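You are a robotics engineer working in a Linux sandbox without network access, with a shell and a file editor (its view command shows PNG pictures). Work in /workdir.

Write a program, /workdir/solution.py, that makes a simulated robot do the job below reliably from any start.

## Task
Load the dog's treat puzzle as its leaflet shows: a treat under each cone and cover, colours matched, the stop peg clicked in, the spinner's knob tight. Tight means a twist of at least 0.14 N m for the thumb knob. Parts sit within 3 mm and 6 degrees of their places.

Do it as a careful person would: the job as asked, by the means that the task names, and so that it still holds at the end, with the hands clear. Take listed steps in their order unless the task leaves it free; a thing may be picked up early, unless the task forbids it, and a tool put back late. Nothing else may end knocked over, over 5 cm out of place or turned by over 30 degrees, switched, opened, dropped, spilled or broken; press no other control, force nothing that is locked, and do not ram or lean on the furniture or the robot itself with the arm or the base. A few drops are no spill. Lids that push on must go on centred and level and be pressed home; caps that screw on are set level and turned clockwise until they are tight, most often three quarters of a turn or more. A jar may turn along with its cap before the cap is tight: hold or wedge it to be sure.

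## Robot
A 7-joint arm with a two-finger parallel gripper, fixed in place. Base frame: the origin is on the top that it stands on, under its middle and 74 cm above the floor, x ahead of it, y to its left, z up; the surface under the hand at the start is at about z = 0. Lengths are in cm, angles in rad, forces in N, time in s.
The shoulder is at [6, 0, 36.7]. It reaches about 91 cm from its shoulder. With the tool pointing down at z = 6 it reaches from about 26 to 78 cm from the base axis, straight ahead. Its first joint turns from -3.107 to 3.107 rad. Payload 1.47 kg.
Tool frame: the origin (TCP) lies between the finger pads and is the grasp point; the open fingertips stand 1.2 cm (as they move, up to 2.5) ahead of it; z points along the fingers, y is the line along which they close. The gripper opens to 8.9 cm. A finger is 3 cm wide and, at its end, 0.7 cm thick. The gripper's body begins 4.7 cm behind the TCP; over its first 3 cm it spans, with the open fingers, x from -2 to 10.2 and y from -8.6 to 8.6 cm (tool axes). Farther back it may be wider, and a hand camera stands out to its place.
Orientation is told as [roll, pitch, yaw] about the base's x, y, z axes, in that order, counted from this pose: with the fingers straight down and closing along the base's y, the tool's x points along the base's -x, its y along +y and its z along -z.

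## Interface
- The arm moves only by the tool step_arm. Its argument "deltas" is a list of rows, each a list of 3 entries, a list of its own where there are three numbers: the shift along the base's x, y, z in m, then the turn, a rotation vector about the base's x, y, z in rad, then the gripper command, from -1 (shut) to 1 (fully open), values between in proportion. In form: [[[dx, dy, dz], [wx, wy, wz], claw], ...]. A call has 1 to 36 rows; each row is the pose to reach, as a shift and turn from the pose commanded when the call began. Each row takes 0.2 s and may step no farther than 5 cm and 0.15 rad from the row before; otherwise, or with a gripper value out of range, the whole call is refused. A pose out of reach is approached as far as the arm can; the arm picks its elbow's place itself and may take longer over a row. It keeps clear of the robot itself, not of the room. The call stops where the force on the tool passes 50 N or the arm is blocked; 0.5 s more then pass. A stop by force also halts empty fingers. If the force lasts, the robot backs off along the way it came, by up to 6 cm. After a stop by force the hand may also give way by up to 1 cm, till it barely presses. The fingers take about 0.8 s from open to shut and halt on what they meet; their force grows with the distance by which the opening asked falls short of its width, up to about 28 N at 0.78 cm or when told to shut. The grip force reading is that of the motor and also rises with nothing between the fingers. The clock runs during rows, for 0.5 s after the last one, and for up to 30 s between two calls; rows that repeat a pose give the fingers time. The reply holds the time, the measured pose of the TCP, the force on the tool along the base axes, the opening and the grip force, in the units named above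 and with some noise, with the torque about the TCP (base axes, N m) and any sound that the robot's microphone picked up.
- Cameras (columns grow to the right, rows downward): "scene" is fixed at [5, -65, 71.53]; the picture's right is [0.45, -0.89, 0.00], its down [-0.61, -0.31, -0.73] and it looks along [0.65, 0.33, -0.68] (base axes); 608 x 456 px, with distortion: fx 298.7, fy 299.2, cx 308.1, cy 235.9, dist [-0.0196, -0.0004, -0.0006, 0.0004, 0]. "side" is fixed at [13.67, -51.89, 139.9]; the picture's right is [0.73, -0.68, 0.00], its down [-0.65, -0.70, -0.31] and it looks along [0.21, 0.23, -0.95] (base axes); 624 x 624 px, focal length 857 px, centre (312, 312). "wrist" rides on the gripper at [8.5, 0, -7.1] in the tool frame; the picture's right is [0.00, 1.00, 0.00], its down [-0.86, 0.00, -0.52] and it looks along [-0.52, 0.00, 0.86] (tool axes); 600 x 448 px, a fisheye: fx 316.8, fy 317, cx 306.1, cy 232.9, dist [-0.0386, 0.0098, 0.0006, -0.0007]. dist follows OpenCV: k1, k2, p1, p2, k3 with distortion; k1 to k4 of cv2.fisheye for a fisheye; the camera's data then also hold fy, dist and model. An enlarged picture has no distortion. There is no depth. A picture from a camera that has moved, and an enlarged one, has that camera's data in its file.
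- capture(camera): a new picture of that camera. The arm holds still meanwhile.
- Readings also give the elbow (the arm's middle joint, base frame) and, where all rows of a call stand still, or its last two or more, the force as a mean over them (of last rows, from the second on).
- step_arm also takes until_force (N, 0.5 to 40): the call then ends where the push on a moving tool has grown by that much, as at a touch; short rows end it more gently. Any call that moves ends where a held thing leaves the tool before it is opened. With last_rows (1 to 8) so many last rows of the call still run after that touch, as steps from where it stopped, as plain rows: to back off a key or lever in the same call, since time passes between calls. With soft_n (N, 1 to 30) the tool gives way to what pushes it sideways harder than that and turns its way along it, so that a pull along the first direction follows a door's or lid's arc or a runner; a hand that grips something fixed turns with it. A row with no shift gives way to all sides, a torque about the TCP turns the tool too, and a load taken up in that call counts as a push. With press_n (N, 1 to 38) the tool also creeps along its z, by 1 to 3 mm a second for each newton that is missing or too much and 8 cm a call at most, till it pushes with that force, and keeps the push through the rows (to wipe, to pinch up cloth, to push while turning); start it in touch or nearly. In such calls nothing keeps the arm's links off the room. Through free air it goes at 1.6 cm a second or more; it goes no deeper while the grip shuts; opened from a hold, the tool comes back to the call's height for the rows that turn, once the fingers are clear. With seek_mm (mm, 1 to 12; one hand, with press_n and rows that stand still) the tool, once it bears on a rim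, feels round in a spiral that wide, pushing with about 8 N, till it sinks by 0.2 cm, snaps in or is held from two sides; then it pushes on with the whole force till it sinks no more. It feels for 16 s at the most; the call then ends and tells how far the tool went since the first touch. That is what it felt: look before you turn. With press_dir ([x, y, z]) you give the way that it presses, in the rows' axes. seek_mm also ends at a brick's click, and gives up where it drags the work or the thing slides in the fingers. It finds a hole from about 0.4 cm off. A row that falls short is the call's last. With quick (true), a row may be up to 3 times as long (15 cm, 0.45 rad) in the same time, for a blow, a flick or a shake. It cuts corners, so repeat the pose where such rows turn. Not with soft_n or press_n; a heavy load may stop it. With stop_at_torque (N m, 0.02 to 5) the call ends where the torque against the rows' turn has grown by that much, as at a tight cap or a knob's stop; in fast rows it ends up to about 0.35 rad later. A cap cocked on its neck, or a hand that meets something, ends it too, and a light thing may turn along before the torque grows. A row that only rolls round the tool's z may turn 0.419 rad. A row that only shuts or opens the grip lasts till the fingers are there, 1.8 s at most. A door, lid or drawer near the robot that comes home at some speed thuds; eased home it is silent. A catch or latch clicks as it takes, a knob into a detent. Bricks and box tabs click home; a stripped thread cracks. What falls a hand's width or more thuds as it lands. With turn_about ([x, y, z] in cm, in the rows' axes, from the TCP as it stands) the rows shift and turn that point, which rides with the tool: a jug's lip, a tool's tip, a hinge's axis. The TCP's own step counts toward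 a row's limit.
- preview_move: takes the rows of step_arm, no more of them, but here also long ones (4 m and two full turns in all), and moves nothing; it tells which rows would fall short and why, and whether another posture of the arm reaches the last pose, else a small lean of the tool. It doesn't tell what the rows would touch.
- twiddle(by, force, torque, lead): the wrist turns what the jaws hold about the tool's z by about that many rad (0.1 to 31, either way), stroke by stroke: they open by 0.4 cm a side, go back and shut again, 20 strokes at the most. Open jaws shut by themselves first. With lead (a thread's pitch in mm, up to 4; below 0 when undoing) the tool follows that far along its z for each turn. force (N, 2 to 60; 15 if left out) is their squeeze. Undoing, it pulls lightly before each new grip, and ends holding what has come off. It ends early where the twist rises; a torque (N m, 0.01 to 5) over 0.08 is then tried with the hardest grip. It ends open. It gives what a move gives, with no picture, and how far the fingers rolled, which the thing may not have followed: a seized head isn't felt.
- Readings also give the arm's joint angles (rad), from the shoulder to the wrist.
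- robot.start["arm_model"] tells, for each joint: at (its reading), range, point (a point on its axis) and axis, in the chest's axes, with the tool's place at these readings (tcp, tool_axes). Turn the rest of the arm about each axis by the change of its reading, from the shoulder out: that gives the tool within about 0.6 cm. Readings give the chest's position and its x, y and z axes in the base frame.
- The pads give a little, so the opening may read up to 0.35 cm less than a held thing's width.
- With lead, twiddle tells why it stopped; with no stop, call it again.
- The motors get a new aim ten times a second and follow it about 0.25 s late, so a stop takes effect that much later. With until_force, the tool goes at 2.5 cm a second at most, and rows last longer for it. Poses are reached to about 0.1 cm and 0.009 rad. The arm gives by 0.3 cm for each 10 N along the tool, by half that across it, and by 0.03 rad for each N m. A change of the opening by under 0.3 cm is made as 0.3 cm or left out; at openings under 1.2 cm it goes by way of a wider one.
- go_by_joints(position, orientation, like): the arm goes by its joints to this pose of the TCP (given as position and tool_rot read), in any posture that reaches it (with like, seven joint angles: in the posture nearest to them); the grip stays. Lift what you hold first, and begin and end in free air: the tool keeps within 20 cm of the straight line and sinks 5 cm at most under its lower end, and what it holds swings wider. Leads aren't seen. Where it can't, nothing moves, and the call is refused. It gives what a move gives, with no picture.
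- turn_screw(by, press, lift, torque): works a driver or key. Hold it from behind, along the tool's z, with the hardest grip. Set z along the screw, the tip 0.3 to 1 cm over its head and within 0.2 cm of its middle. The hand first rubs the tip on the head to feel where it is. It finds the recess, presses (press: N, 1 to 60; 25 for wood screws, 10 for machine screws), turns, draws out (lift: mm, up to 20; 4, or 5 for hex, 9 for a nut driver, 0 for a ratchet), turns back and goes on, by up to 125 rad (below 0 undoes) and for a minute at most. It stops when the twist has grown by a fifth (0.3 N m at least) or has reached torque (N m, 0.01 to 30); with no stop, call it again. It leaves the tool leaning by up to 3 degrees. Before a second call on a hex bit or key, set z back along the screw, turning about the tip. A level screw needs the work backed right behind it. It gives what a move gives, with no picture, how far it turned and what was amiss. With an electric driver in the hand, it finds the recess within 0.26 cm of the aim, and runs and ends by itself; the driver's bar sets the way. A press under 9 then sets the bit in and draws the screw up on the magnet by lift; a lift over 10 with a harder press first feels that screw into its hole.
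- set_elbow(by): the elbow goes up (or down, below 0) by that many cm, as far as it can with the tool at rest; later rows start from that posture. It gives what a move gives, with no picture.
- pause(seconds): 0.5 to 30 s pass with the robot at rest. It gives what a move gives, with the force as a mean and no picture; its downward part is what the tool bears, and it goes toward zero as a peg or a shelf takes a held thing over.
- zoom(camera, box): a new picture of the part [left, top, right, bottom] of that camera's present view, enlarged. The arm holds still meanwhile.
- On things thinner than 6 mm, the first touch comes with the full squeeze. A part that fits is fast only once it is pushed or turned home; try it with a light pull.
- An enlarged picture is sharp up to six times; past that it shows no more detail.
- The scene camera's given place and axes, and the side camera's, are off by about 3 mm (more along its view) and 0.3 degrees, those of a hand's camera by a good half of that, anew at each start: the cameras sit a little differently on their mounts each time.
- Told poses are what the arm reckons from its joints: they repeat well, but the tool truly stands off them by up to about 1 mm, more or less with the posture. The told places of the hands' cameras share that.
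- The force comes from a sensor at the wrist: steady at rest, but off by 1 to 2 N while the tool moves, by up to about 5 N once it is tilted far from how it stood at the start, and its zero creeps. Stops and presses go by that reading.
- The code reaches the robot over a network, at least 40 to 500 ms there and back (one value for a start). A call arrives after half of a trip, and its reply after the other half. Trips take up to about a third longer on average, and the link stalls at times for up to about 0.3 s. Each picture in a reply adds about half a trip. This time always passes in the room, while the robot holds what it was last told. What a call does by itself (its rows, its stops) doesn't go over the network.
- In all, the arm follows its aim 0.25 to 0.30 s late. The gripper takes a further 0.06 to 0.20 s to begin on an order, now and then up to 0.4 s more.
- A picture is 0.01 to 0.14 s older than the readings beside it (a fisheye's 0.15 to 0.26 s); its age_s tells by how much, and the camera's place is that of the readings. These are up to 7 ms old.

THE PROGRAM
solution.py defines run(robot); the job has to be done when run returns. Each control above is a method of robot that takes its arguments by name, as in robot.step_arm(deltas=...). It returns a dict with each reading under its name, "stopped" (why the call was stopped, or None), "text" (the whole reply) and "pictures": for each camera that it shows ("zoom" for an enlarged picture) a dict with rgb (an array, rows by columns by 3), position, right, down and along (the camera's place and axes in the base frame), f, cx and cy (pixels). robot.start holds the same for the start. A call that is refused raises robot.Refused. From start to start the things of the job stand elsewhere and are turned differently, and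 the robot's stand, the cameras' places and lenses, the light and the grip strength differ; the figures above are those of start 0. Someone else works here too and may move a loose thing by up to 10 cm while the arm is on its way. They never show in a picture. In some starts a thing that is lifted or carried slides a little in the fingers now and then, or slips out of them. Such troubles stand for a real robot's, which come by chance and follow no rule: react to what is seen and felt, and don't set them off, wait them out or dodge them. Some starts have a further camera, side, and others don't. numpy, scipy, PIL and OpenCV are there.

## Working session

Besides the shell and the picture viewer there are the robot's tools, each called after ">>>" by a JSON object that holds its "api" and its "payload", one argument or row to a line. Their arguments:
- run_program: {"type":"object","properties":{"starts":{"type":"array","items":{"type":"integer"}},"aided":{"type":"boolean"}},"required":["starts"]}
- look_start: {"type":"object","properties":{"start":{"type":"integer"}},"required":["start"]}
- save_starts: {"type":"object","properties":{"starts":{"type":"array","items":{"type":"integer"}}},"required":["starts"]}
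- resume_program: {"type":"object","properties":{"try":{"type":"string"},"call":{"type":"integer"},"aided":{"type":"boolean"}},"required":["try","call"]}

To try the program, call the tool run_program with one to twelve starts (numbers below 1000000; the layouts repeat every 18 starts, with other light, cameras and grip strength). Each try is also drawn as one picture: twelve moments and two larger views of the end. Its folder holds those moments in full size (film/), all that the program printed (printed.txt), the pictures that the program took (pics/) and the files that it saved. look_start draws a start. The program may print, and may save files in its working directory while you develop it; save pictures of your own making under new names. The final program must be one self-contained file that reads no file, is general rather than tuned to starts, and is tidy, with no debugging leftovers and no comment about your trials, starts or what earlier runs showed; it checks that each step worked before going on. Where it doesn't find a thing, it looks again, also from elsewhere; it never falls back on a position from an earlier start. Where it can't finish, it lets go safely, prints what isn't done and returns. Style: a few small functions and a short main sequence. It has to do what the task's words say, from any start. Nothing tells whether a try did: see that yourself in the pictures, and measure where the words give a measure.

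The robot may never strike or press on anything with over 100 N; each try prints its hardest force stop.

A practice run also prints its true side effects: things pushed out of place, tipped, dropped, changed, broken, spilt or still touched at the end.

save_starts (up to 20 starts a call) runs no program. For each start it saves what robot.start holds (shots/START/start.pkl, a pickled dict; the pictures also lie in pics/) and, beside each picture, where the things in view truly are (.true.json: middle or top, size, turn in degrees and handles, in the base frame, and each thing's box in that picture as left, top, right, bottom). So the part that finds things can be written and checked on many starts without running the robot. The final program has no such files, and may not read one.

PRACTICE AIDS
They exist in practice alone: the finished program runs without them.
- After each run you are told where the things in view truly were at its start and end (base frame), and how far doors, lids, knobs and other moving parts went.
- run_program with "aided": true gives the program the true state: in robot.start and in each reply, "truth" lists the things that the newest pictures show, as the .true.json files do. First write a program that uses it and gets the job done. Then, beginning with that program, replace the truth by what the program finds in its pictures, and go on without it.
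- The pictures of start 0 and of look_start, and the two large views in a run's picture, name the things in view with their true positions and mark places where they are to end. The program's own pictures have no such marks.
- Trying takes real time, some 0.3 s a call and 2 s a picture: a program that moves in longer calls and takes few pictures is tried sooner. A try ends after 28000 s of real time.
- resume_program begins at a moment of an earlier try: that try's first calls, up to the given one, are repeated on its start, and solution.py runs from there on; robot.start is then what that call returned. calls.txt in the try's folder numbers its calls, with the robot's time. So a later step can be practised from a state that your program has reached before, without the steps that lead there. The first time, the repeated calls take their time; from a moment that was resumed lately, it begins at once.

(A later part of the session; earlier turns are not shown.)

```bash
cd /workdir && cat src/2_vision.py
```

```text
# ---------------------------------------------------------------- pictures

HUES = {"red": (0, 2.5), "brown": (16, 1.6), "orange": (26, 1.6), "wood": (38, 1.0), "yellow": (54, 2.6),
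        "green": (131, 1.0), "blue": (220, 1.8), "purple": (266, 1.8)}  # hue in degrees, and how narrow it is
SHADES = {"red": ((-25, 11), (0.45, 1)), "brown": ((-15, 32), (0.15, 0.66)), "orange": ((12, 35), (0.58, 1)),
          "yellow": ((36, 72), (0.5, 1)), "green": ((95, 165), (0.3, 1)), "blue": ((195, 240), (0.4, 1)),
          "purple": ((245, 300), (0.3, 1)), "white": ((0, 360), (0, 0.3)), "black": ((0, 360), (0, 0.4))}


class View:
    """A picture with its camera. `hidden` marks the pixels that say nothing about what is sought."""

    def __init__(self, picture):
        self.picture = picture
        self.told = np.eye(4)
        self.told[:3] = np.column_stack([picture[key] for key in ("right", "down", "along", "position")])
        self.pose = self.told
        self.focal = np.array([picture["f"], picture.get("fy", picture["f"])])
        self.middle = np.array([picture["cx"], picture["cy"]]) - 0.5
        self.rgb = balanced(picture["rgb"])
        self.glare = np.clip((picture["rgb"][..., 0] - 235.0) / 12, 0, 1)
        self.hidden = np.zeros(self.rgb.shape[:2], bool)
        self.scores = {}
        if picture.get("model") == "fisheye":
            rows, columns = np.indices(self.hidden.shape)
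            self.hidden = np.hypot(columns - self.middle[0], rows - self.middle[1]) > picture["f"]

    def stretch(self, angle):
        """The lens's image radius, in focal lengths, at this angle from its axis."""
        model, k = self.picture.get("model"), self.picture.get("dist")
        if model == "fisheye":
            return angle * np.polyval([*k[::-1], 1], angle ** 2)
        radius = np.tan(np.minimum(angle, 1.2))
        return radius * np.polyval([k[4], k[1], k[0], 1], radius ** 2) if model == "radial" else radius

    def project(self, points, pose=None):
        pose = self.pose if pose is None else pose
        local = (points - pose[:3, 3]) @ pose[:3, :3]
        off_axis = np.hypot(local[..., :1], local[..., 1:2]) + 1e-9
        return self.middle + self.focal * local[..., :2] * self.stretch(np.arctan2(off_axis, local[..., 2:])) / off_axis

    def onto(self, pixels, height):
        """The points of a level plane that these pixels show."""
        flat = (np.asarray(pixels, float) - self.middle) / self.focal
        radius = np.linalg.norm(flat, axis=-1, keepdims=True) + 1e-9
        angles = np.linspace(0, 1.2, 400)
        angle = np.interp(radius, self.stretch(angles), angles)
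        rays = np.concatenate([flat / radius * np.sin(angle), np.cos(angle)], -1) @ self.pose[:3, :3].T
        return self.pose[:3, 3] + rays * (height - self.pose[2, 3]) / np.minimum(rays[..., 2:], -1e-3)

    def scale(self, point):
        """Pixels to the cm at this point."""
        return self.focal[0] / np.linalg.norm(point - self.pose[:3, 3])

    def lookup(self, image, pixels, outside):
        columns, rows = np.moveaxis(np.rint(pixels).astype(int), -1, 0)
        inside = (columns >= 0) & (columns < image.shape[1]) & (rows >= 0) & (rows < image.shape[0])
        return np.where(inside, image[rows * inside, columns * inside], outside)

    def sees(self, points):
        return ~self.lookup(self.hidden, self.project(points), True)

    def paint(self, bodies, margin=0.0):
        """The pixels covered by these convex bodies, each given as points."""
        mask = np.zeros(self.hidden.shape, np.uint8)
        for points in bodies:
            if len(points) < 10:
                steps = np.linspace(0, 1, 12)[:, None, None, None]
                points = (points[:, None] * steps + points * (1 - steps)).reshape(-1, 3)
            points = points[unit(points - self.pose[:3, 3]) @ self.pose[:3, 2] > 0.3]
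            if len(points) > 2:
                hull = cv2.convexHull(np.rint(self.project(points)).astype(np.int32))
                cv2.fillConvexPoly(mask, hull, 1)
                cv2.polylines(mask, [hull], True, 1, 1 + int(2 * margin * self.scale(points.mean(0))))
        return mask > 0

    def without(self, bodies, margin=0.12):
        """A copy in which these bodies are hidden too."""
        view = copy(self)
        view.hidden = self.hidden | self.paint(bodies, margin)
        return view

    def score(self, colour):
        if colour not in self.scores:
            self.scores[colour] = colour_score(self.rgb, self.glare, colour).astype(np.float32)
        return self.scores[colour]


def balanced(rgb):
    """The picture, smoothed a little, with its greys made neutral and of a set brightness."""
    image = cv2.GaussianBlur(rgb.astype(np.float32), (0, 0), 0.7)
    pixels = image[::4, ::4].reshape(-1, 3)
    grey = pixels[(np.ptp(pixels, axis=1) < 0.28 * pixels.max(1)) & (pixels.max(1) > 30) & (pixels.max(1) < 235)]
    if len(grey) < 100:
        return image
    return image / np.median(grey / grey.mean(1, keepdims=True), axis=0).astype(np.float32)


def colour_score(rgb, glare, colour):
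    """High where the picture has this colour; about 0 on the grey table."""
    hue, saturation, value = cv2.split(cv2.cvtColor(rgb, cv2.COLOR_RGB2HSV))
    if colour == "white":
        return np.log(rgb.min(2) + 20) * 0.6 - saturation
    if colour == "black":
        red, blue = np.log(rgb[..., 0] + 12), np.log(rgb[..., 2] + 12)
        return 1.5 * np.minimum(blue - red, 0.2) - red
    centre, narrow = HUES[colour]
    if colour == "orange":  # where its red is overexposed, it looks yellower than it is
        hue = hue - np.clip(hue - centre, 0, 22) * glare
    off = np.radians(hue - centre)
    return np.maximum(saturation * value / (value + 12) * (np.cos(off) - narrow * abs(np.sin(off))), 0)


# ---------------------------------------------------------------- fitting outlines

def outline(view, bodies, pose, spacing):
    """Points on the outline of a union of convex bodies as the camera sees it, and the outline's directions there."""
    eye = apply(inv(pose), view.pose[:3, 3])[0]
    ahead = unit(np.vstack(bodies).mean(0) - eye)
    right = unit(np.cross(pose[:3, :3].T @ view.pose[:3, 1], ahead))
    axes = np.column_stack([right, np.cross(ahead, right), ahead])

    def flat(points):
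        local = (points - eye) @ axes
        return (1000 * local[:, :2] / np.maximum(local[:, 2:], 0.5)).astype(np.float32)

    rims = [points[cv2.convexHull(flat(points), returnPoints=False).ravel()] for points in bodies]
    places, directions = [], []
    for rim in rims:
        sides = np.roll(rim, -1, 0) - rim
        ends = np.concatenate([[0], np.cumsum(np.linalg.norm(sides, axis=1))])
        along = np.arange(spacing / 2, ends[-1], spacing)
        side = np.searchsorted(ends, along) - 1
        points = rim[side] + unit(sides[side]) * (along - ends[side])[:, None]
        free = np.ones(len(points), bool)
        for other in (flat(other) for other in rims if other is not rim):
            free &= [cv2.pointPolygonTest(other, pixel, True) < -1 for pixel in flat(points).tolist()]
        places.append(points[free])
        directions.append(unit(sides[side])[free])
    return np.vstack(places), np.vstack(directions)


def edges(view, colour, bodies, pose, reach):
    """Where the colour ends within `reach` of the outline: model points, their pixels, the normals, and how
    many of the outline's points were in view."""
    size = np.ptp(np.vstack(bodies), axis=0).max()
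    points, directions = outline(view, bodies, pose, max(0.15, size / 45))
    world = apply(pose, points)
    pixels = view.project(world)
    normals = unit(view.project(apply(pose, points + 0.01 * directions)) - pixels + 1e-9)[:, ::-1] * [1, -1]
    width = np.clip(reach * view.scale(world.mean(0)), 2.5, 60)
    clear = ~view.lookup(view.hidden, pixels[:, None] + normals[:, None] * np.array([[-3], [0], [3]]), True).any(1)
    points, pixels, normals = points[clear], pixels[clear], normals[clear]
    if not len(points):
        return points, pixels, normals, 0
    steps = np.arange(-width - 2, width + 2, 0.25)
    grid = (pixels[:, None] + normals[:, None] * steps[:, None]).astype(np.float32)
    profile = cv2.remap(view.score(colour), grid, None, cv2.INTER_LINEAR, borderMode=cv2.BORDER_REPLICATE)
    drop = -10 * gaussian_filter1d(profile, 4, axis=1, order=1, mode="nearest")
    drop[view.lookup(view.hidden, grid, True)] = 0
    best = (drop * np.exp(-0.5 * (steps / width) ** 2)).argmax(1)
    found = (drop[np.arange(len(best)), best] > 0.05) & (abs(steps[best]) < width)
    return points[found], (pixels + normals * steps[best, None])[found], normals[found], len(points)


class Match:
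    """The edges that one view shows near a model's outlines."""

    def __init__(self, view, model, pose, reach):
        found = [edges(view, colour, [getattr(body, "points", body) for body in bodies], pose, reach)
                 for colour, bodies in model.items()]
        self.view = view
        self.points, self.pixels, self.normals = (np.vstack([part[k] for part in found]) for k in range(3))
        self.in_view = sum(part[3] for part in found)
        self.scale = view.scale(pose[:3, 3])

    def errors(self, pose, camera=None):
        """Each edge's distance from the outline, in cm."""
        pixels = self.view.project(apply(pose, self.points), camera)
        return ((pixels - self.pixels) * self.normals).sum(1) / self.scale


@dataclass
class Fit:
    pose: np.ndarray
    hits: int  # the outline's points that lie on an edge
    share: float  # of those in view
    error: float


UPRIGHT = 0.12  # the most that a standing part seems to lean
ON_TABLE = (3, 3, 0, 0, 0, 1)
ROUND_ON_TABLE = (3, 3, 0, 0, 0, 0)


def fit(views, model, pose, spread, reaches):
    """The pose near this one that puts the model's outlines on the views' edges. `spread` tells how far each of
    the three shifts and turns, in the model's frame, may be expected to go."""
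    spread, delta = np.array(spread, float), np.zeros(6)
    for reach in reaches:
        matches = [Match(view, model, pose @ twist(delta * spread), reach) for view in views]
        noise = max(reach / 4, 0.4 / matches[0].scale)

        def errors(values):
            moved = pose @ twist(values * spread)
            misfit = np.concatenate([match.errors(moved) for match in matches]) / noise
            return np.concatenate([np.sign(misfit) * np.sqrt(np.log1p(misfit ** 2)), values])

        delta = least_squares(errors, delta, method="lm", max_nfev=60).x
    pose = pose @ twist(delta * spread)
    misfit = abs(np.concatenate([match.errors(pose) for match in matches]))
    hits = misfit < max(0.12, 1.2 / matches[0].scale)
    in_view = max(sum(match.in_view for match in matches), 1)
    return Fit(pose, hits.sum(), hits.sum() / in_view, (np.minimum(misfit, 0.3).sum() + 0.3 * (in_view - len(hits))) / in_view)


def calibrate(views, board):
    """The hand camera's offset on its mount, from views of the board with different headings."""
    spread, values = np.array([0.2] * 3 + [0.004] * 3 + [1, 1, 0.1]), np.zeros(9)

    def unpack(values):
        scaled = values * spread
        return twist(scaled[:6]), board @ frame(scaled[6], scaled[7], 0, scaled[8])

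    for reach in (0.6, 0.3, 0.15, 0.15):
        mount, pose = unpack(values)
        for view in views:
            view.pose = view.told @ mount
        matches = [Match(view, BOARD_MODEL, pose, reach) for view in views]

        def errors(values):
            mount, pose = unpack(values)
            misfit = np.concatenate([match.errors(pose, match.view.told @ mount) for match in matches]) / (reach / 3)
            return np.concatenate([np.sign(misfit) * np.sqrt(np.log1p(misfit ** 2)), 3 * values])

        values = least_squares(errors, values, method="lm", max_nfev=100).x
    return unpack(values)


# ---------------------------------------------------------------- finding things

def best_poses(views, probes, places, yaws, count):
    """The level poses at which weighted probe points, (score of a view, points, weight), gather the most."""
    totals = np.zeros((len(yaws), len(places)))
    for view in views:
        for score, points, weight in probes:
            image = np.where(view.hidden, 0, score(view))
            for k, yaw in enumerate(yaws):
                pixels = view.project(apply(frame(yaw=yaw), points) + places[:, None])
                totals[k] += weight * view.lookup(image, pixels, 0).mean(1)
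    order = np.unravel_index(np.argsort(-totals, axis=None)[:count], totals.shape)
    return [frame(*places[place], yaws[yaw]) for yaw, place in zip(*order)]


def level_grid(xs, ys, height=0.0):
    return np.array([[x, y, height] for x in xs for y in ys])


def find_board(view):
    """The board's pose from one picture, or None."""
    def blurred(colour):
        return lambda view: cv2.GaussianBlur(np.minimum(view.score(colour), 0.3), (0, 0), 2)

    places = level_grid(np.arange(-40, 85, 1.5), np.arange(-80, 80, 1.5))
    places = places[view.lookup(view.score("wood"), view.project(places + [0, 0, BOARD_TOP]), 0) > 0.1]
    if not len(places):
        return None
    probes = [(blurred(colour), solids[0].points[::9], 1.0) for colour, solids in RING_SOLIDS.items()]
    probes += [(blurred(colour), level_grid((x - 1.5, x, x + 1.5), [-9.05], 4.1), 0.7) for colour, (x, _) in SLOTS.items()]
    probes += [(blurred("wood"), level_grid((2, 8, 14), (-9, 0, 9), BOARD_TOP), 1.0)]
    guesses = best_poses([view], probes, places, np.radians(np.arange(0, 360, 8)), 3)
    found = max((fit([view], BOARD_MODEL, guess, ON_TABLE, (2, 1.2, 0.6, 0.3)) for guess in guesses),
                key=lambda found: found.hits)
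    return found.pose if found.hits > 90 and found.share > 0.4 else None


def find_leaflet(views, board):
    """The leaflet's pose: a white face that stands behind the board, with dark table along its foot."""
    def paper(view):
        white = view.score("white")
        table = np.percentile(white[~view.hidden], 25)
        return cv2.blur(np.clip((white - table) / 0.2 - 2, -1, 1), (3, 3))

    def face(xs, ups):
        return np.array([[x, *(LEAFLET_FOOT + up * (LEAFLET_HEAD - LEAFLET_FOOT))] for x in xs for up in ups])

    across = np.linspace(-19.5, 19.5, 7)
    beside = np.vstack([level_grid(across, [-12.0]), level_grid((-24, 24), (-10, -7, -4))])
    probes = [(paper, face(across, (0.04, 0.3, 0.6, 0.95)), 1.0), (paper, face(across, [0.03]), 0.5), (paper, beside, -1.2)]
    places = apply(board, level_grid(np.arange(-36, 37, 2.0), np.arange(14, 52, 2.0)))
    guess = best_poses(views, probes, places, yaw_of(board) + np.radians(np.arange(-48, 49, 6)), 1)[0]
    return fit(views, {"white": [LEAFLET_FACE]}, guess, ON_TABLE, (2.5, 1.5, 0.8, 0.4))


def blobs(view, kind, covered):
    """The pixels of each patch that has the part's colour and isn't `covered`."""
    score = view.score(kind.colour)
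    if kind.colour in HUES:
        mask = score > 0.17
    else:
        coarse = np.where(covered, np.median(score[~covered]), score)[4::8, 4::8].astype(np.float32)
        ground = median_filter(coarse, int(1.5 * view.scale(view.onto(view.middle, 0))) | 1)
        mask = score - cv2.resize(ground, score.shape[::-1]) > 0.3
    mask = cv2.morphologyEx((mask & ~covered).astype(np.uint8), cv2.MORPH_OPEN, np.ones((3, 3), np.uint8))
    contours, _ = cv2.findContours(mask, cv2.RETR_EXTERNAL, cv2.CHAIN_APPROX_NONE)
    return [contour[:, 0] for contour in contours if len(contour) > 12]


def guesses(view, kind, contour, floor):
    """Upright poses of the part that might explain this patch."""
    points = view.onto(contour, floor + min(kind.height / 2, 1.0 if kind in COVERS else 9))
    (x, y), sides, angle = cv2.minAreaRect(points[:, :2].astype(np.float32))
    yaw = np.radians(angle) + (sides[1] > sides[0]) * np.pi / 2
    pose = frame(x, y, floor, yaw)
    if np.hypot(x - SHOULDER[0], y) > 100:
        return []
    expected = view.paint([apply(pose, solid.points) for solid in kind.solids]).sum()
    if not 0.35 * expected < cv2.contourArea(contour) < 2.5 * expected:
        return []
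    return [pose @ frame(yaw=turn) for turn in ((0, np.pi / 2) if kind in COVERS else (0,))]


def fit_part(view, kind, pose):
    """Fit a part that may have moved or turned on its support."""
    base = frame(*pose[:3, 3])
    model = {kind.colour: Thing(kind, inv(base) @ pose).bodies()}
    spread = ON_TABLE if kind.symmetry == 2 or tilt_of(pose) > UPRIGHT else ROUND_ON_TABLE
    found = fit([view], model, base, spread, (0.9, 0.5, 0.25, 0.15))
    found.pose = found.pose @ inv(base) @ pose
    return found


def has_colour(view, kind, pose):
    """Whether the picture has the part's colour inside its outline."""
    inside = view.paint([apply(pose, solid.points) for solid in kind.solids]) & ~view.hidden
    if inside.sum() < 10:
        return False
    colour = np.median(view.rgb[inside], axis=0)
    hue, saturation, _ = cv2.cvtColor(colour[None, None], cv2.COLOR_RGB2HSV)[0, 0]
    hues, saturations = SHADES[kind.colour]
    glare = np.median(view.glare[inside])
    return ((hue - hues[0]) % 360 <= hues[1] - hues[0] + 18 * glare
            and saturations[0] - 0.2 * glare <= saturation <= saturations[1])


def detect(view, kind, covered, floor=0.0):
    """The fits of all upright parts of this kind that the view shows, the best first."""
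    found = []
    for contour in blobs(view, kind, covered):
        fits = [fit_part(view, kind, pose) for pose in guesses(view, kind, contour, floor)]
        best = min(fits, key=lambda found: found.error, default=None)
        if best and best.error < 0.125 and best.hits > 20 and has_colour(view, kind, best.pose):
            found.append(best)
    return sorted(found, key=lambda found: found.error)


def spots_of_colour(views, kind, centre, count):
    """The points near this centre where all the views show a patch of the part's colour and size."""
    steps = np.arange(-20, 20.1, 0.5)
    points = np.vstack([level_grid(centre[0] + steps, centre[1] + steps, height) for height in np.arange(0.9, 7, 0.7)])
    responses = []
    for view in views:
        size = kind.width * view.scale(centre) / 3
        score = np.where(view.hidden, np.median(view.score(kind.colour)), view.score(kind.colour))
        patches = cv2.GaussianBlur(score, (0, 0), size) - cv2.GaussianBlur(score, (0, 0), 2.5 * size)
        responses.append(view.lookup(np.where(view.hidden, 0, patches), view.project(points), 0))
    response, spots = np.sort(responses, axis=0)[-2:].min(0) + np.mean(responses, axis=0), []
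    for _ in range(count):
        spots.append(points[response.argmax()])
        response[np.linalg.norm((points - spots[-1]) * [1, 1, 0.5], axis=1) < 2.5] = -np.inf
    return spots


def find_anyhow(views, kind, centre):
    """The best fit of a part near this centre, whichever way up it lies, or None."""
    middle = frame(z=kind.height / 2)
    model = {kind.colour: Thing(kind, inv(middle)).bodies()}
    spread = (1, 1, 1, 0.5, 0.5, 0.5 * (kind.symmetry == 2))
    yaws = np.arange(0, 6.2, np.pi / 4)
    if kind.symmetry == 2:
        turns = [(yaw, pitch) for yaw in yaws[:4] for pitch in (0, np.pi)]
    else:
        turns = [(0, 0), (0, np.pi)] + [(yaw, np.pi / 2) for yaw in yaws]
    fits = [fit(views, model, frame(*spot, *turn), spread, (1.2, 0.6))
            for spot in spots_of_colour(views, kind, centre, 4) for turn in turns]
    fits = [fit(views, model, found.pose, spread, (0.5, 0.25, 0.15)) for found in sorted(fits, key=lambda found: found.error)[:6]]
    for found in sorted(fits, key=lambda found: found.error):
        found.pose = found.pose @ inv(middle)
        if found.error < 0.13 and found.hits > 50 and sum(has_colour(view, kind, found.pose) for view in views) >= 2:
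            return found
    return None


def settled(kind, pose):
    """A part's pose, made level if it stands on the table, on the board or in a well."""
    if kind in (TREAT, BONE) and tilt_of(pose) > np.pi / 2:  # these are the same either way up
        pose = pose @ frame(z=kind.height, roll=np.pi)
    middle = Thing(kind, pose).middle()
    for floor in (0, BOARD_TOP) + (WELL_FLOOR,) * (kind is TREAT):
        if tilt_of(pose) < 0.25 and abs(middle[2] - kind.height / 2 - floor) < 0.45:
            return frame(*middle[:2], floor, yaw_of(pose))
    return pose


def hand_bodies(tool, gap):
    return [apply(tool, box_points(box, 1.0)) for box in finger_boxes(gap) + PALM_BOXES[:1]]
```

```bash
cd /workdir && cat src/dbg.py src/x_res.py; cat tools/sm.sh tools/lg.sh tools/vw.py tools/t_plan.py; ls tools
```

```text
# ================================================================ development only
import functools, pickle, time, traceback
np.set_printoptions(precision=2, suppress=True, linewidth=200)
NAME={'treat':'liver treat','cover':'sliding cover','peg':'stop peg','cone':'wooden cone','spinner':'bone spinner','knob':'thumb knob'}
DBG=dict(n=0,calls=-1,W=None,T=None,log=open('log.txt','w'))
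def log(*a): print(f"[{DBG['calls']}]",*a,file=DBG['log'],flush=True)
_print=print
def print(*a,**k):
    if 'file' not in k: _print(f"[{DBG['calls']}] !!!",*a,file=DBG['log'],flush=True)
    _print(*a,**k)
def _truth(name,pose):
    T=[t for t in (DBG['T'] or []) if t['name']==name]
    return min(T,key=lambda t:np.hypot(*(pose[:2,3]-t['centre'][:2])),default=None)
def _vs(kind,pose):
    t=_truth(NAME[kind.name.split()[-1]],pose)
    if t is None: return ''
    c=apply(pose,[0,0,kind.height/2])[0]
    return f" err {c-t['centre']}"+(f" yaw {np.degrees(wrap(yaw_of(pose)-np.radians(t['yaw']),np.pi)):.1f}" if kind.symmetry==2 else '')+(f" TILT {t['tilt']}" if t['tilt']>1 else '')
def _board(pose):
    t=_truth('puzzle board',pose)
    return '' if t is None else f" err {pose[:2,3]-t['centre'][:2]} {np.degrees(wrap(yaw_of(pose)-np.radians(t['yaw']))):.1f}"
def _wrap(cls,name,after):
    if not hasattr(cls,name): return
    f=getattr(cls,name)
    @functools.wraps(f)
    def g(self,*a,**k):
        pre=self.load.pose.copy() if getattr(self,'load',None) else None
        DBG['fits']=[]
        try: r=f(self,*a,**k)
        except Trouble as e:
            if not getattr(e,'seen',0): log(f"{name} TROUBLE {e} {_fits()}")
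            e.seen=1; raise
        m=after(self,r,a,pre)
        if m: log(f"{name}: {m}")
        return r
    setattr(cls,name,g)
_fit=fit
def fit(*a,**k):
    r=_fit(*a,**k); DBG.setdefault('fits',[]).append(r); return r
def _fits(): return ''.join(f'(n{r.hits} s{r.share:.2f} e{r.error:.3f})' for r in DBG.get('fits',[])[-3:])
_read=Hand.read
def _r(self,reply):
    DBG['calls']+=1
    extra=[l.split(';')[0] for l in reply['text'].split('\n') if l.split(':')[0] not in ('time','position','tool_rot','contact_force','moment','finger_gap','grasp_force','joint angles','elbow','chest position','chest axes','mean force','stops so far',"joints allow a turn about the tool's z of") and not l.startswith('stops so far') and not reply.get('pictures')]
    if extra: log("  >",' | '.join(extra).replace('the force on the tool changed by as much as was asked','touch')[:300],'F',reply['contact_force'],'M',reply['moment'],'gap',reply['finger_gap'])
    return _read(self,reply)
Hand.read=_r
_view=Hand.view
def _v(self,reply):
    if reply is not self.robot.start: DBG['calls']+=1
    DBG['T']=reply.get('truth'); return _view(self,reply)
Hand.view=_v
_look=Hand.look
def _l(self):
    v=_look(self); W=DBG['W']; s=W.scene
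    pickle.dump(dict(picture={k:x for k,x in v.picture.items()},tool=self.pose,gap=self.gap,mount=self.mount,truth=DBG['T'],board=s.board,leaflet=s.leaflet,
        loose=[(KINDS.index(t.kind),t.pose) for t in s.loose],fitted=[(KINDS.index(t.kind),t.pose) for t in s.fitted],load=W.load and (KINDS.index(W.load.kind),W.load.pose)),open(f"v{DBG['calls']:03d}.pkl",'wb'))
    return v
Hand.look=_l
_init=Worker.__init__
def _i(self,robot): DBG['W']=self; _init(self,robot)
Worker.__init__=_i
def _d(a,b):
    return f"{b[:3,3]-a[:3,3]} {np.degrees(Rotation.from_matrix(b[:3,:3]@a[:3,:3].T).as_rotvec())}"
def _result(s,goal):
    t=_truth(NAME[goal.kind.name.split()[-1]],s.scene.board@goal.pose); b=_truth('puzzle board',s.scene.board)
    if t is None or b is None: return f'{goal.kind.name} no truth'
    B=frame(*b['centre'][:2],0,np.radians(b['yaw'])); d=apply(inv(B),t['centre'])[0]-goal.pose[:3,3]-[0,0,goal.kind.height/2]
    yaw=wrap(t['yaw']-b['yaw'],180)*(goal.kind.symmetry==2)
    return f"RESULT {goal.kind.name} {d} yaw {yaw:.0f} tilt {t['tilt']} t={s.hand.reply['time']}"+(' BAD' if np.linalg.norm(d)>.3 or abs(yaw)>4 or t['tilt']>4 else '')
_wrap(Worker,'survey',lambda s,r,a,p:f"mount {_d(np.eye(4),s.hand.mount)} board{_board(s.scene.board)} leaflet {s.scene.leaflet[:2,3]} {np.degrees(yaw_of(s.scene.leaflet)):.0f}\n"+'\n'.join(f"    {t.kind.name} {t.pose[:2,3]} {t.quality:.1f}{_vs(t.kind,t.pose)}" for t in s.scene.loose))
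_wrap(Worker,'measure',lambda s,r,a,p:f"{a[1].kind.name} {'MISSING' if r is None else ''} {_fits()}{_vs(a[1].kind,a[1].pose if r is None else r)}")
_wrap(Worker,'check_board',lambda s,r,a,p:f"{r} {_fits()}{_board(s.scene.board)}")
_wrap(Worker,'check_load',lambda s,r,a,p:f"{_fits()} {'' if np.allclose(p,s.load.pose) else 'MOVED '+_d(p,s.load.pose)}{_vs(s.load.kind,s.hand.pose@s.load.pose)}")
_wrap(Worker,'pick',lambda s,r,a,p:f"{a[0].kind.name} {r} gap {s.hand.gap} f {s.hand.reply['grasp_force']} r{posture(a[1])[1]:.0f} psi {posture(a[1])[3]:.1f} lean {-np.degrees(posture(a[1])[4]):.0f} t={s.hand.reply['time']}")
_wrap(Worker,'lower',lambda s,r,a,p:f"{r:.2f} (tool z {a[0][2,3]:.1f})")
_wrap(Worker,'confirm',lambda s,r,a,p:_fits()+_result(s,a[0]))
_wrap(Worker,'inspect',lambda s,r,a,p:f"{a[0].name} at {a[1][:2]} {_fits()} "+(f"FOUND {r.middle()} tilt {np.degrees(tilt_of(r.pose)):.0f}{_vs(r.kind,r.pose)}" if r else f"NONE; truth {[(t['centre'],t['tilt']) for t in DBG['T'] or [] if t['name']==NAME[a[0].name.split()[-1]]]}"))
_wrap(Worker,'feel_in',lambda s,r,a,p:'FEEL')
_wrap(Worker,'put_aside',lambda s,r,a,p:f'ASIDE {s.hand.posture}')
_wrap(Hand,'push',lambda s,r,a,p:f"{a[0]:.0f} z {s.pose[2,3]:.2f} F {s.reply['contact_force']}")
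_wrap(Worker,'travel',lambda s,r,a,p:s.hand.flipped and f"FLIPPED {s.hand.posture} q {np.array(s.hand.reply['joint angles'])}")
_wrap(Hand,'unflip',lambda s,r,a,p:f"q {np.array(s.reply['joint angles'])}")
_run=run
def run(robot):
    t=time.process_time()
    try: _run(robot)
    except Exception: print(traceback.format_exc())
    log(f'cpu {time.process_time()-t:.0f}')

def restore(robot,path,claw=None):
    d=pickle.load(open(path,'rb')); w=Worker(robot); s=w.scene; w.hand.mount=d['mount']; s.board=d['board']; s.leaflet=d['leaflet']
    s.loose=[Thing(KINDS[k],p,5) for k,p in d['loose']]; s.fitted=[Thing(KINDS[k],p) for k,p in d['fitted']]
    if d['load']: w.load=Thing(KINDS[d['load'][0]],d['load'][1]); k=w.load.kind; w.hand.claw=2*(k.width-k.squeeze)/FULL_GAP-1
    else: w.hand.claw=2*w.hand.gap/FULL_GAP-1
    return w
#!/bin/bash
# sm.sh RUN : unusual lines
for d in /workdir/runs/*$1*; do echo "== $(basename $d)"; grep -E "BAD|TROUBLE|!!!|MOVED|MISSING|False|heard|left the|FLIP|unflip|TILT|twist|limit|blocked|short" $d/log.txt | cut -c1-${W:-170} | head -${N:-25}; done
#!/bin/bash
# lg.sh RUN_startS [from [to]] : full log between calls
awk -v a=${2:-0} -v b=${3:-9999} '{ if (match($0,/^\[[0-9-]+\]/)) n=substr($0,2,RLENGTH-2)+0; if (n>=a && n<=b) print }' /workdir/runs/*$1/log.txt | grep -v "> stopped in row .*: touch" | cut -c1-200
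"""vw.py run call[:half]...: crop round the grip, with the true outlines"""
import sys,pickle,glob; sys.path[:0]=['/workdir','/workdir/tools']
from main import *; from PIL import Image
NAME={'treat':'liver treat','cover':'sliding cover','peg':'stop peg','cone':'wooden cone','spinner':'bone spinner','knob':'thumb knob'}
def load(run,n):
    run,_,st=str(run).partition('.'); d=pickle.load(open(glob.glob(f'/workdir/runs/{int(run):03d}_start{st or "*"}/v{int(n):03d}.pkl')[0],'rb')); return d,view_of(d)
def view_of(d):
    v=View(d['picture']); v.pose=v.told@d['mount']; v.hidden|=v.paint(hand_bodies(d['tool'],d['gap']),.1); return v
def tpose(t): return frame(*t['centre'][:2],t['foot_top_z'][0],np.radians(t['yaw']))
def draw(d,v,half=110,size=440,at=(306,265),extra=(),truth=True):
    k=size/2/half; x0,y0=at[0]-half,at[1]-half
    M=np.array([[k,0,-k*x0+(k-1)/2],[0,k,-k*y0+(k-1)/2]]); im=cv2.warpAffine((255*(v.picture['rgb']/255)**.75).astype(np.uint8),M,(size,size),flags=cv2.INTER_CUBIC)
    def dots(px,c):
        for p in px@M[:,:2].T+M[:,2]:
            if abs(p).max()<5000: cv2.circle(im,tuple(np.rint(p).astype(int)),0 if len(px)>300 else 1,c,-1)
    for c in cv2.findContours(v.hidden.astype(np.uint8),cv2.RETR_LIST,cv2.CHAIN_APPROX_NONE)[0]: dots(c[::3,0].astype(float),(0,200,255))
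    items=list(extra)
    for t in (d['truth'] or []) if truth else []:
        for kd in KINDS:
            if NAME[kd.name.split()[-1]]==t['name']: items.append((kd.solids,tpose(t),(0,255,0))); break
    for solids,pose,c in items:
        if (pose[:3,3]-v.pose[:3,3])@v.pose[:3,2]>2: dots(v.project(apply(pose,outline(v,[s.points for s in solids],pose,.25)[0])),c)
    return im
def sheet(ims,cols=3,out='/tmp/m.png'):
    while len(ims)%cols: ims.append(ims[0]*0)
    Image.fromarray(np.vstack([np.hstack(ims[i:i+cols]) for i in range(0,len(ims),cols)])).save(out)
if __name__=='__main__':
    ims=[]
    for a in sys.argv[2:]:
        n,_,h=a.partition(':'); d,v=load(*n.split('/')) if '/' in n else load(sys.argv[1],n); im=draw(d,v,int(h or 110),400,(306,265) if int(h or 110)<200 else (300,224)); cv2.putText(im,n,(5,20),0,.6,(255,255,0),2); ims.append(im)
    sheet(ims,min(3,len(ims)))
def scene_of(d):
    s=Scene(); s.board=d['board']; s.leaflet=d['leaflet']; s.loose=[Thing(KINDS[k],p) for k,p in d['loose']]; s.fitted=[Thing(KINDS[k],p) for k,p in d['fitted']]; return s
np.set_printoptions(precision=2,suppress=True,linewidth=170)
import sys,pickle,time; sys.path[:0]=['/workdir','/workdir/tools']
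from main import *; from lay import truth
np.set_printoptions(precision=2,suppress=True,linewidth=170)
K={'liver treat':[TREAT]*5,'sliding cover':COVERS,'stop peg':[PEG],'wooden cone':CONES,'bone spinner':[BONE],'thumb knob':[KNOB]}
def scene(i):
    T=truth(i); s=Scene(); P=lambda t: frame(*t['centre'][:2],0,np.radians(t['yaw']))
    s.board=P([t for t in T if 'board' in t['name']][0]); l=[t for t in T if 'leaflet' in t['name']]
    s.leaflet=P(l[0]) if l else s.board@frame(0,28)
    for n,ks in K.items(): s.loose+=[Thing(k,P(t)) for k,t in zip(ks,[t for t in T if t['name']==n])]
    s.homes=[t.pose[:3,3] for t in s.loose]; return s
def desc(g): return '--' if g is None else f'{-np.degrees(posture(g)[4]):.0f}/{posture(g)[3]:.1f}'
if __name__=='__main__':
  for i in map(int,sys.argv[1:] or range(18)):
    s=scene(i); out=[]; t0=time.time(); wells=[*SLOTS.values(),*RINGS.values()]
    for th in sorted(s.loose,key=lambda t:KINDS.index(t.kind)):
        k=th.kind; steep=1
        if k is TREAT: w=wells.pop(0); stops=[frame(*w,z) for z in (2.5,2.9,3.4,4,4.7)]
        elif k in COVERS: stops=[frame(*MOUTH,BOARD_TOP)]
        elif k is PEG: stops=[frame(*PEG_HOLE,1.6)]
        elif k in CONES: stops=[frame(*RINGS[k.colour],2.8)]
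        elif k is BONE: stops=[frame(*POST,2.8)]
        else: stops=[frame(*POST,4.4)]; steep=0
        places=(s.board@np.array(stops)[:,None]@k.turns).reshape(-1,4,4)
        g=s.grasp(th,places,steep); st=desc(g)
        if g is None:
            g=s.any_grasp(th); st='S'+desc(g)
            if g is not None:
                s.loose.remove(th); L=Thing(k,inv(g)@th.pose); r=s.rest(L); th.pose=r@L.pose; s.loose.append(th); st+=f'>t{np.degrees(tilt_of(th.pose)):.0f}z{th.pose[2,3]:.1f}>'+desc(s.grasp(th,places,steep))
        out.append(k.colour[:3]+':'+st); s.loose.remove(th)
        if k in COVERS:
            th.pose=s.board@stops[0]; stops=[frame(*SLOTS[k.colour],BOARD_TOP)]; g=s.grasp(th,s.board@stops[0]@k.turns,headings=[np.pi/2]); out[-1]+='|'+desc(g)
        if k is not TREAT: s.fitted.append(Thing(k,stops[-1]))
    print(i,f'{time.time()-t0:.0f}s',*out,flush=True)
cam.py
dims.py
last.sh
lay.py
leaflets.json
lg.sh
mont.py
sm.sh
t_peg.py
t_plan.py
t_vis.py
vw.py
```

```bash
cd /workdir && tools/sm.sh 025_start; tools/lg.sh 025_start7 | tail -40; tail -5 runs/025_start7/calls.txt; cat runs/025_start7/printed.txt
```

```text
== 025_start10
[87] pick: yellow cover False gap 4.24 f 0.0 r26 psi -0.2 lean -8 t=155.9
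[134] pick TROUBLE there is no way to grip the stop peg 
[134] !!! Trying again: there is no way to grip the stop peg.
[134] pick TROUBLE there is no way to grip the stop peg 
[134] !!! Trying again: there is no way to grip the stop peg.
[134] pick TROUBLE there is no way to grip the stop peg 
[134] !!! Trying again: there is no way to grip the stop peg.
[134] pick TROUBLE there is no way to grip the stop peg 
[134] !!! Stopped: there is no way to grip the stop peg. Not in place: stop peg, purple cone, blue cone, red cone, spinner, thumb knob.
== 025_start5
[88] pick: yellow cover False gap 4.16 f 0.0 r16 psi -2.0 lean 37 t=186.2
[89] travel TROUBLE there is no free way for the arm 
[89] !!! Trying again: there is no free way for the arm.
[90] travel TROUBLE there is no free way for the arm 
[90] !!! Trying again: there is no free way for the arm.
[91] travel TROUBLE there is no free way for the arm 
[91] !!! Trying again: there is no free way for the arm.
[92] travel TROUBLE there is no free way for the arm 
[92] !!! Stopped: there is no free way for the arm. Not in place: yellow cover, green cover, stop peg, purple cone, blue cone, red cone, spinner, thumb knob.
== 025_start6
[81] measure: treat MISSING (n0 s0.00 e0.300) err [20.82 -8.29  9.42]
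[81] pick: treat False gap 4.52 f 0.0 r75 psi 1.2 lean 37 t=153.7
[89] pick TROUBLE there is no way to grip the treat 
[89] !!! Trying again: there is no way to grip the treat.
[89] pick TROUBLE there is no way to grip the treat 
[89] !!! Trying again: there is no way to grip the treat.
[89] pick TROUBLE there is no way to grip the treat 
[89] !!! Trying again: there is no way to grip the treat.
[89] pick TROUBLE there is no way to grip the treat 
[89] !!! Stopped: there is no way to grip the treat. Not in place: treat, yellow cover, green cover, stop peg, purple cone, blue cone, red cone, spinner, thumb knob.
== 025_start7
[42] confirm: RESULT treat [ 0.31 -0.03 -0.  ] yaw 0 tilt 0 t=78.8 BAD
[49] travel TROUBLE there is no free way for the arm 
[49] !!! Trying again: there is no free way for the arm.
[75] travel TROUBLE there is no free way for the arm 
[75] !!! Trying again: there is no free way for the arm.
[101] travel TROUBLE there is no free way for the arm 
[101] !!! Trying again: there is no free way for the arm.
[187]   > heard: snap F [-1.3, 0.7, 23.4] M [0.03, 0.19, 0.03] gap 2.69
[274] pick: thumb knob False gap 5.17 f 0.0 r36 psi -0.1 lean 0 t=505.3
[289] confirm: RESULT thumb knob [54.17 19.02 -4.02] yaw 0 tilt 90 t=549.0 BAD
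== 025_start8
[35] travel TROUBLE there is no free way for the arm 
[35] !!! Trying again: there is no free way for the arm.
[161]   > heard: snap F [2.5, -0.1, 11.3] M [-0.09, -0.05, -0.02] gap 2.68
[247]   > fingers rolled: 5.393 | strokes: 4 | stopped: the twist at the wrist rose to the torque asked for F [-0.1, 0.7, -0.5] M [-0.11, -0.03, 0.0] gap 4.88
== 025_start9
[7] travel: FLIPPED [-0.46 64.22 31.55  0.01 -0.53 -0.  ] q [-2.49 -1.35  1.39  1.82  1.67  1.31 -0.79]
[10] unflip: q [-0.31 -0.5  -0.02  2.64 -0.03  0.5   0.03]
[66] pick: treat False gap 4.56 f 0.0 r73 psi 0.1 lean 15 t=117.2
[180]   > heard: snap F [1.2, -0.5, 10.9] M [0.02, -0.02, 0.02] gap 2.69
[255]   > fingers rolled: 2.304 | strokes: 3 | stopped: the twist at the wrist rose to the torque asked for F [0.4, -0.1, 0.0] M [0.03, 0.04, 0.01] gap 4.84
[200] pick: purple cone True gap 2.75 f 24.5 r35 psi -0.0 lean -0 t=366.7
[202] check_load: (n65 s0.81 e0.082)  err [-0.07 -0.06  0.02]
[202] check_board: True (n410 s0.98 e0.034) err [0.02 0.02] -0.3
[204] lower: 0.51 (tool z 8.4)
[207] confirm: RESULT purple cone [ 0.04  0.04 -0.02] yaw -0 tilt 0 t=376.9
[210] measure: blue cone  (n119 s1.00 e0.040) err [-0.01 -0.04 -0.  ]
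[214] pick: blue cone True gap 2.75 f 27.5 r31 psi -0.0 lean -0 t=390.3
[216] check_load: (n72 s0.90 e0.056)  err [ 0.04 -0.06 -0.01]
[216] check_board: True (n220 s0.94 e0.043) err [-0.02  0.01] -0.2
[218] lower: -0.03 (tool z 8.4)
[221] confirm: RESULT blue cone [-0.02 -0.01 -0.02] yaw -0 tilt 0 t=403.6
[224] measure: red cone  (n102 s0.85 e0.062) err [0.04 0.06 0.  ]
[228] pick: red cone True gap 2.75 f 22.7 r36 psi -0.1 lean -0 t=416.2
[230] check_load: (n72 s0.90 e0.050)  err [ 0.04 -0.02 -0.03]
[230] check_board: True (n274 s0.81 e0.077) err [-0.01 -0.02] -0.3
[232] lower: -0.04 (tool z 8.5)
[235] confirm: RESULT red cone [ 0.12  0.03 -0.02] yaw -0 tilt 0 t=427.1
[238] measure: spinner  (n147 s0.99 e0.042) err [0.02 0.04 0.  ] yaw -0.2
[242] pick: spinner True gap 3.09 f 25.7 r78 psi 0.0 lean 30 t=440.4
[244] check_load: (n79 s0.96 e0.026)  err [ 0.01 -0.07 -0.01] yaw 0.5
[244] check_board: True (n61 s1.00 e0.010) err [ 0.09 -0.03] -0.1
[246] lower: 1.42 (tool z 5.9)
[247]   > the tool went since the first touch: [-0.04, 0.0, -1.52] | stopped in row 8: it sank and bears again, or is held from two sides F [0.0, 0.4, 0.9] M [0.01, 0.1, -0.02] gap 3.09
[247] feel_in: FEEL
[250] confirm: RESULT spinner [ 0.07  0.06 -0.02] yaw 0 tilt 0 t=455.1
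[259] inspect: thumb knob at [ 64.89 -40.23] (n178 s0.73 e0.082)(n195 s0.77 e0.078)(n191 s0.76 e0.078) FOUND [ 74.1  -37.71   2.24] tilt 18 err [-0.2  -0.21  0.84]
[262] measure: thumb knob  (n74 s0.87 e0.066) err [-0.19  0.08  0.84]
[266] pick: thumb knob True gap 3.33 f 27.6 r77 psi 0.9 lean 35 t=486.2
[269] lower: 0.95 (tool z 2.9)
[271] put_aside: ASIDE [ 0.35 35.54  8.81  1.24 -0.91 -0.  ]
[274] measure: thumb knob  (n81 s1.00 e0.038) err [0.6  0.17 1.01]
[274] pick: thumb knob False gap 5.17 f 0.0 r36 psi -0.1 lean 0 t=505.3
[277] measure: thumb knob  (n78 s0.97 e0.045) err [0.54 0.33 1.01]
[281] pick: thumb knob True gap 3.26 f 26.3 r37 psi 0.1 lean -0 t=516.0
[283] check_load: (n25 s0.51 e0.164)  err [ 0.52 -0.31  1.03]
[283] check_board: True (n95 s0.90 e0.034) err [ 0.09 -0.03] -0.1
[285] lower: 2.27 (tool z 8.2)
[286]   > fingers rolled: 3.316 | strokes: 2 | stopped: the grip shut on nothing F [0.4, 0.3, 0.4] M [-0.04, 0.07, 0.0] gap 0.0
[289] confirm: RESULT thumb knob [54.17 19.02 -4.02] yaw 0 tilt 90 t=549.0 BAD
[290] cpu 19
286 546.0 s twiddle
287 547.3 s step_arm
288 549.0 s step_arm
289 549.3 s capture
290 551.5 s step_arm
Trying again: there is no free way for the arm.
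Trying again: there is no free way for the arm.
Trying again: there is no free way for the arm.
```

```bash
cd /workdir && tools/lg.sh 025_start7 0 60; echo; tools/lg.sh 025_start6 0 14;  tools/lg.sh 025_start6 70 95; echo; tools/lg.sh 025_start10 0 14; tools/lg.sh 025_start10 120 140;  echo; tools/lg.sh 025_start5 0 14; tools/lg.sh 025_start5 82 90
```

```text
[14] survey: mount [-0.05 -0.12  0.03] [-0.28 -0.08 -0.04] board err [0.05 0.09] 0.1 leaflet [74.13  2.88] -42
    yellow cover [ 69.3  -44.29] 0.4 err [-0.1   0.01 -0.02] yaw -0.6
    green cover [ 59.36 -40.63] 0.6 err [-0.04  0.07 -0.02] yaw -1.1
    stop peg [ 63.83 -34.39] 0.6 err [-0.07  0.11  0.  ]
    spinner [ 78.81 -28.98] 0.6 err [0.01 0.12 0.  ] yaw -0.3
    treat [34.68 -0.61] 0.9 err [-0.02 -0.01 -0.  ]
    treat [25.46 -1.27] 0.8 err [-0.14  0.03  0.  ]
    treat [27.85 11.61] 0.7 err [-0.15  0.21  0.  ]
    treat [ 27.   -11.36] 0.7 err [-0.1   0.04  0.  ]
    treat [33.04 -6.41] 0.7 err [-0.16  0.09 -0.  ]
    purple cone [41.18  3.29] 0.6 err [ 0.08 -0.01  0.  ]
    blue cone [31.16 18.61] 0.7 err [-0.14  0.01 -0.  ]
    red cone [39.41 13.47] 0.6 err [0.01 0.07 0.  ]
[17] measure: treat  (n71 s1.00 e0.028) err [ 0.08  0.01 -0.  ]
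[21] pick: treat True gap 2.41 f 4.3 r29 psi 0.1 lean -0 t=46.3
[23] check_load: (n30 s0.97 e0.057)  err [ 0.05  0.03 -0.02]
[23] check_board: True (n330 s0.96 e0.046) err [0.07 0.09] 0.1
[25] lower: -0.02 (tool z 5.7)
[28] confirm: RESULT treat [ 0.17 -0.03 -0.  ] yaw -0 tilt 0 t=56.2
[31] measure: treat  (n73 s1.00 e0.027) err [0.07 0.03 0.  ]
[35] pick: treat True gap 2.41 f 4.9 r20 psi -0.1 lean -22 t=68.3
[37] check_load: (n1 s0.03 e0.293)  err [ 0.03 -0.03 -0.  ]
[37] check_board: True (n237 s0.90 e0.047) err [ 0.03 -0.05] -0.0
[39] lower: -0.00 (tool z 6.5)
[42] confirm: RESULT treat [ 0.31 -0.03 -0.  ] yaw 0 tilt 0 t=78.8 BAD
[45] measure: treat  (n71 s1.00 e0.030) err [-0.01  0.07  0.  ]
[49] pick: treat True gap 2.41 f 5.4 r25 psi 0.0 lean -8 t=92.9
[49] travel TROUBLE there is no free way for the arm 
[49] !!! Trying again: there is no free way for the arm.
[52] lower: -0.01 (tool z 3.1)
[54] put_aside: ASIDE [-0.02 28.7   8.1  -0.    0.13 -0.  ]
[57] measure: treat  (n71 s1.00 e0.022) err [ 0.03  0.01 -0.  ]

[14] survey: mount [ 0.03 -0.06 -0.03] [-0.18  0.04  0.01] board err [-0.04  0.12] 0.1 leaflet [73.47  8.05] -44
    purple cone [44.49  4.32] 0.6 err [-0.21  0.12  0.  ]
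    yellow cover [ 65.14 -47.25] 0.8 err [ 0.24  0.05 -0.02] yaw -89.3
    green cover [ 64.8  -35.53] 0.6 err [-0.    0.27 -0.03] yaw 0.2
    spinner [ 78.05 -28.1 ] 0.6 err [-0.15  0.3   0.  ] yaw 1.0
    treat [37.64  6.31] 0.8 err [-0.26  0.11  0.  ]
    treat [24.38  1.44] 0.7 err [-0.32  0.04 -0.  ]
    treat [30.35 -7.92] 0.6 err [-0.25 -0.02  0.  ]
    treat [ 34.35 -16.99] 0.5 err [-0.35 -0.19  0.  ]
    blue cone [32.31 14.87] 0.6 err [-0.19  0.07  0.  ]
    red cone [43.07 12.3 ] 0.7 err [-0.13 -0.1   0.  ]
[70] confirm: RESULT treat [0.08 0.1  0.  ] yaw -0 tilt 0 t=131.4
[78] inspect: treat at [ 76.58 -30.02] (n105 s0.74 e0.093)(n94 s0.66 e0.116)(n93 s0.65 e0.124) FOUND [ 80.42 -14.69  11.12] tilt 68 err [20.82 -8.29  9.42]
[81] measure: treat MISSING (n0 s0.00 e0.300) err [20.82 -8.29  9.42]
[81] pick: treat False gap 4.52 f 0.0 r75 psi 1.2 lean 37 t=153.7
[89] inspect: treat at [ 80.42 -14.69] (n152 s0.72 e0.102)(n156 s0.74 e0.098)(n142 s0.68 e0.112) FOUND [ 82.16 -10.5   10.38] tilt 88 err [22.56 -4.1   8.68]
[89] pick TROUBLE there is no way to grip the treat 
[89] !!! Trying again: there is no way to grip the treat.
[89] pick TROUBLE there is no way to grip the treat 
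[89] !!! Trying again: there is no way to grip the treat.
[89] pick TROUBLE there is no way to grip the treat 
[89] !!! Trying again: there is no way to grip the treat.
[89] pick TROUBLE there is no way to grip the treat 
[89] !!! Stopped: there is no way to grip the treat. Not in place: treat, yellow cover, green cover, stop peg, purple cone, blue cone, red cone, spinner, thumb knob.
[90] cpu 13

[14] survey: mount [-0.01  0.13  0.07] [0.04 0.02 0.02] board err [-0.04 -0.05] 0.2 leaflet [ 33.59 -24.15] 175
    treat [55.18 26.94] 0.7 err [-0.02  0.24  0.  ]
    treat [68.4  20.23] 0.6 err [0.1  0.13 0.  ]
    purple cone [69.79  2.79] 0.7 err [-0.11  0.09 -0.  ]
    yellow cover [16.9  23.74] 0.5 err [ 0.1  -0.06 -0.02] yaw -89.6
    green cover [32.57 24.25] 0.6 err [-0.03  0.05 -0.02] yaw -0.3
    spinner [19.96 -2.86] 0.7 err [-0.24 -0.06  0.  ] yaw 0.6
    thumb knob [26.88 14.88] 0.4 err [-0.12 -0.02  0.  ]
    treat [73.36 15.77] 1.0 err [-0.04  0.17  0.  ]
    treat [84.33 18.83] 0.8 err [-0.07  0.13  0.  ]
    treat [78.18  5.71] 0.8 err [-0.12  0.01  0.  ]
    stop peg [70.3   0.61] 0.4 err [ 48.5  -10.19   0.  ]
    blue cone [84.55  7.25] 0.5 err [-0.05 -0.05  0.  ]
    red cone [74.83 -5.62] 0.5 err [-0.27  0.08  0.  ]
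[120] check_load: (n91 s0.99 e0.028)  err [ 0.02  0.03 -0.02] yaw 0.4
[120] check_board: True (n278 s0.88 e0.063) err [-0.12 -0.09] 0.3
[122] lower: -0.00 (tool z 7.1)
[127] measure: green cover  (n125 s0.91 e0.049)(n69 s0.51 e0.138) err [-0.05  0.03 -0.  ] yaw 0.2
[134] confirm: RESULT green cover [0.22 0.02 0.01] yaw 0 tilt 0 t=238.0
[134] pick TROUBLE there is no way to grip the stop peg 
[134] !!! Trying again: there is no way to grip the stop peg.
[134] pick TROUBLE there is no way to grip the stop peg 
[134] !!! Trying again: there is no way to grip the stop peg.
[134] pick TROUBLE there is no way to grip the stop peg 
[134] !!! Trying again: there is no way to grip the stop peg.
[134] pick TROUBLE there is no way to grip the stop peg 
[134] !!! Stopped: there is no way to grip the stop peg. Not in place: stop peg, purple cone, blue cone, red cone, spinner, thumb knob.
[135] cpu 21

[14] survey: mount [-0.03  0.12  0.19] [-0.06 -0.11 -0.06] board err [0.04 0.09] -0.3 leaflet [73.05 -4.92] -119
    treat [59.32 32.39] 0.7 err [0.02 0.19 0.  ]
    treat [49.33 42.22] 0.6 err [-0.07  0.32 -0.  ]
    yellow cover [19.07 -9.69] 0.3 err [ 0.17  0.41 -0.02] yaw 88.0
    green cover [19.79  6.69] 0.8 err [-0.01  0.19 -0.02] yaw 0.3
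    stop peg [24.7   0.07] 1.0 err [-0.2   0.17 -0.  ]
    spinner [ 37.96 -20.09] 0.7 err [-0.04  0.11 -0.  ] yaw -0.5
    treat [54.53 35.86] 0.9 err [-0.07  0.16  0.  ]
    treat [64.77 34.54] 0.9 err [-0.03  0.14  0.  ]
    treat [59.39 46.22] 0.8 err [-0.11  0.22  0.  ]
    purple cone [68.78 24.8 ] 0.6 err [-0.12  0.2   0.  ]
    blue cone [78.89 36.94] 0.6 err [-0.11  0.24  0.  ]
    red cone [76.92 28.72] 0.6 err [0.02 0.22 0.  ]
[84] confirm: RESULT treat [-0.1   0.02  0.  ] yaw 0 tilt 0 t=176.3
[88] measure: yellow cover  (n71 s0.54 e0.142)(n117 s0.89 e0.061) err [-0.07 -0.07 -0.02] yaw -0.5
[88] pick: yellow cover False gap 4.16 f 0.0 r16 psi -2.0 lean 37 t=186.2
[89] travel TROUBLE there is no free way for the arm 
[89] !!! Trying again: there is no free way for the arm.
[90] travel TROUBLE there is no free way for the arm 
[90] !!! Trying again: there is no free way for the arm.
```

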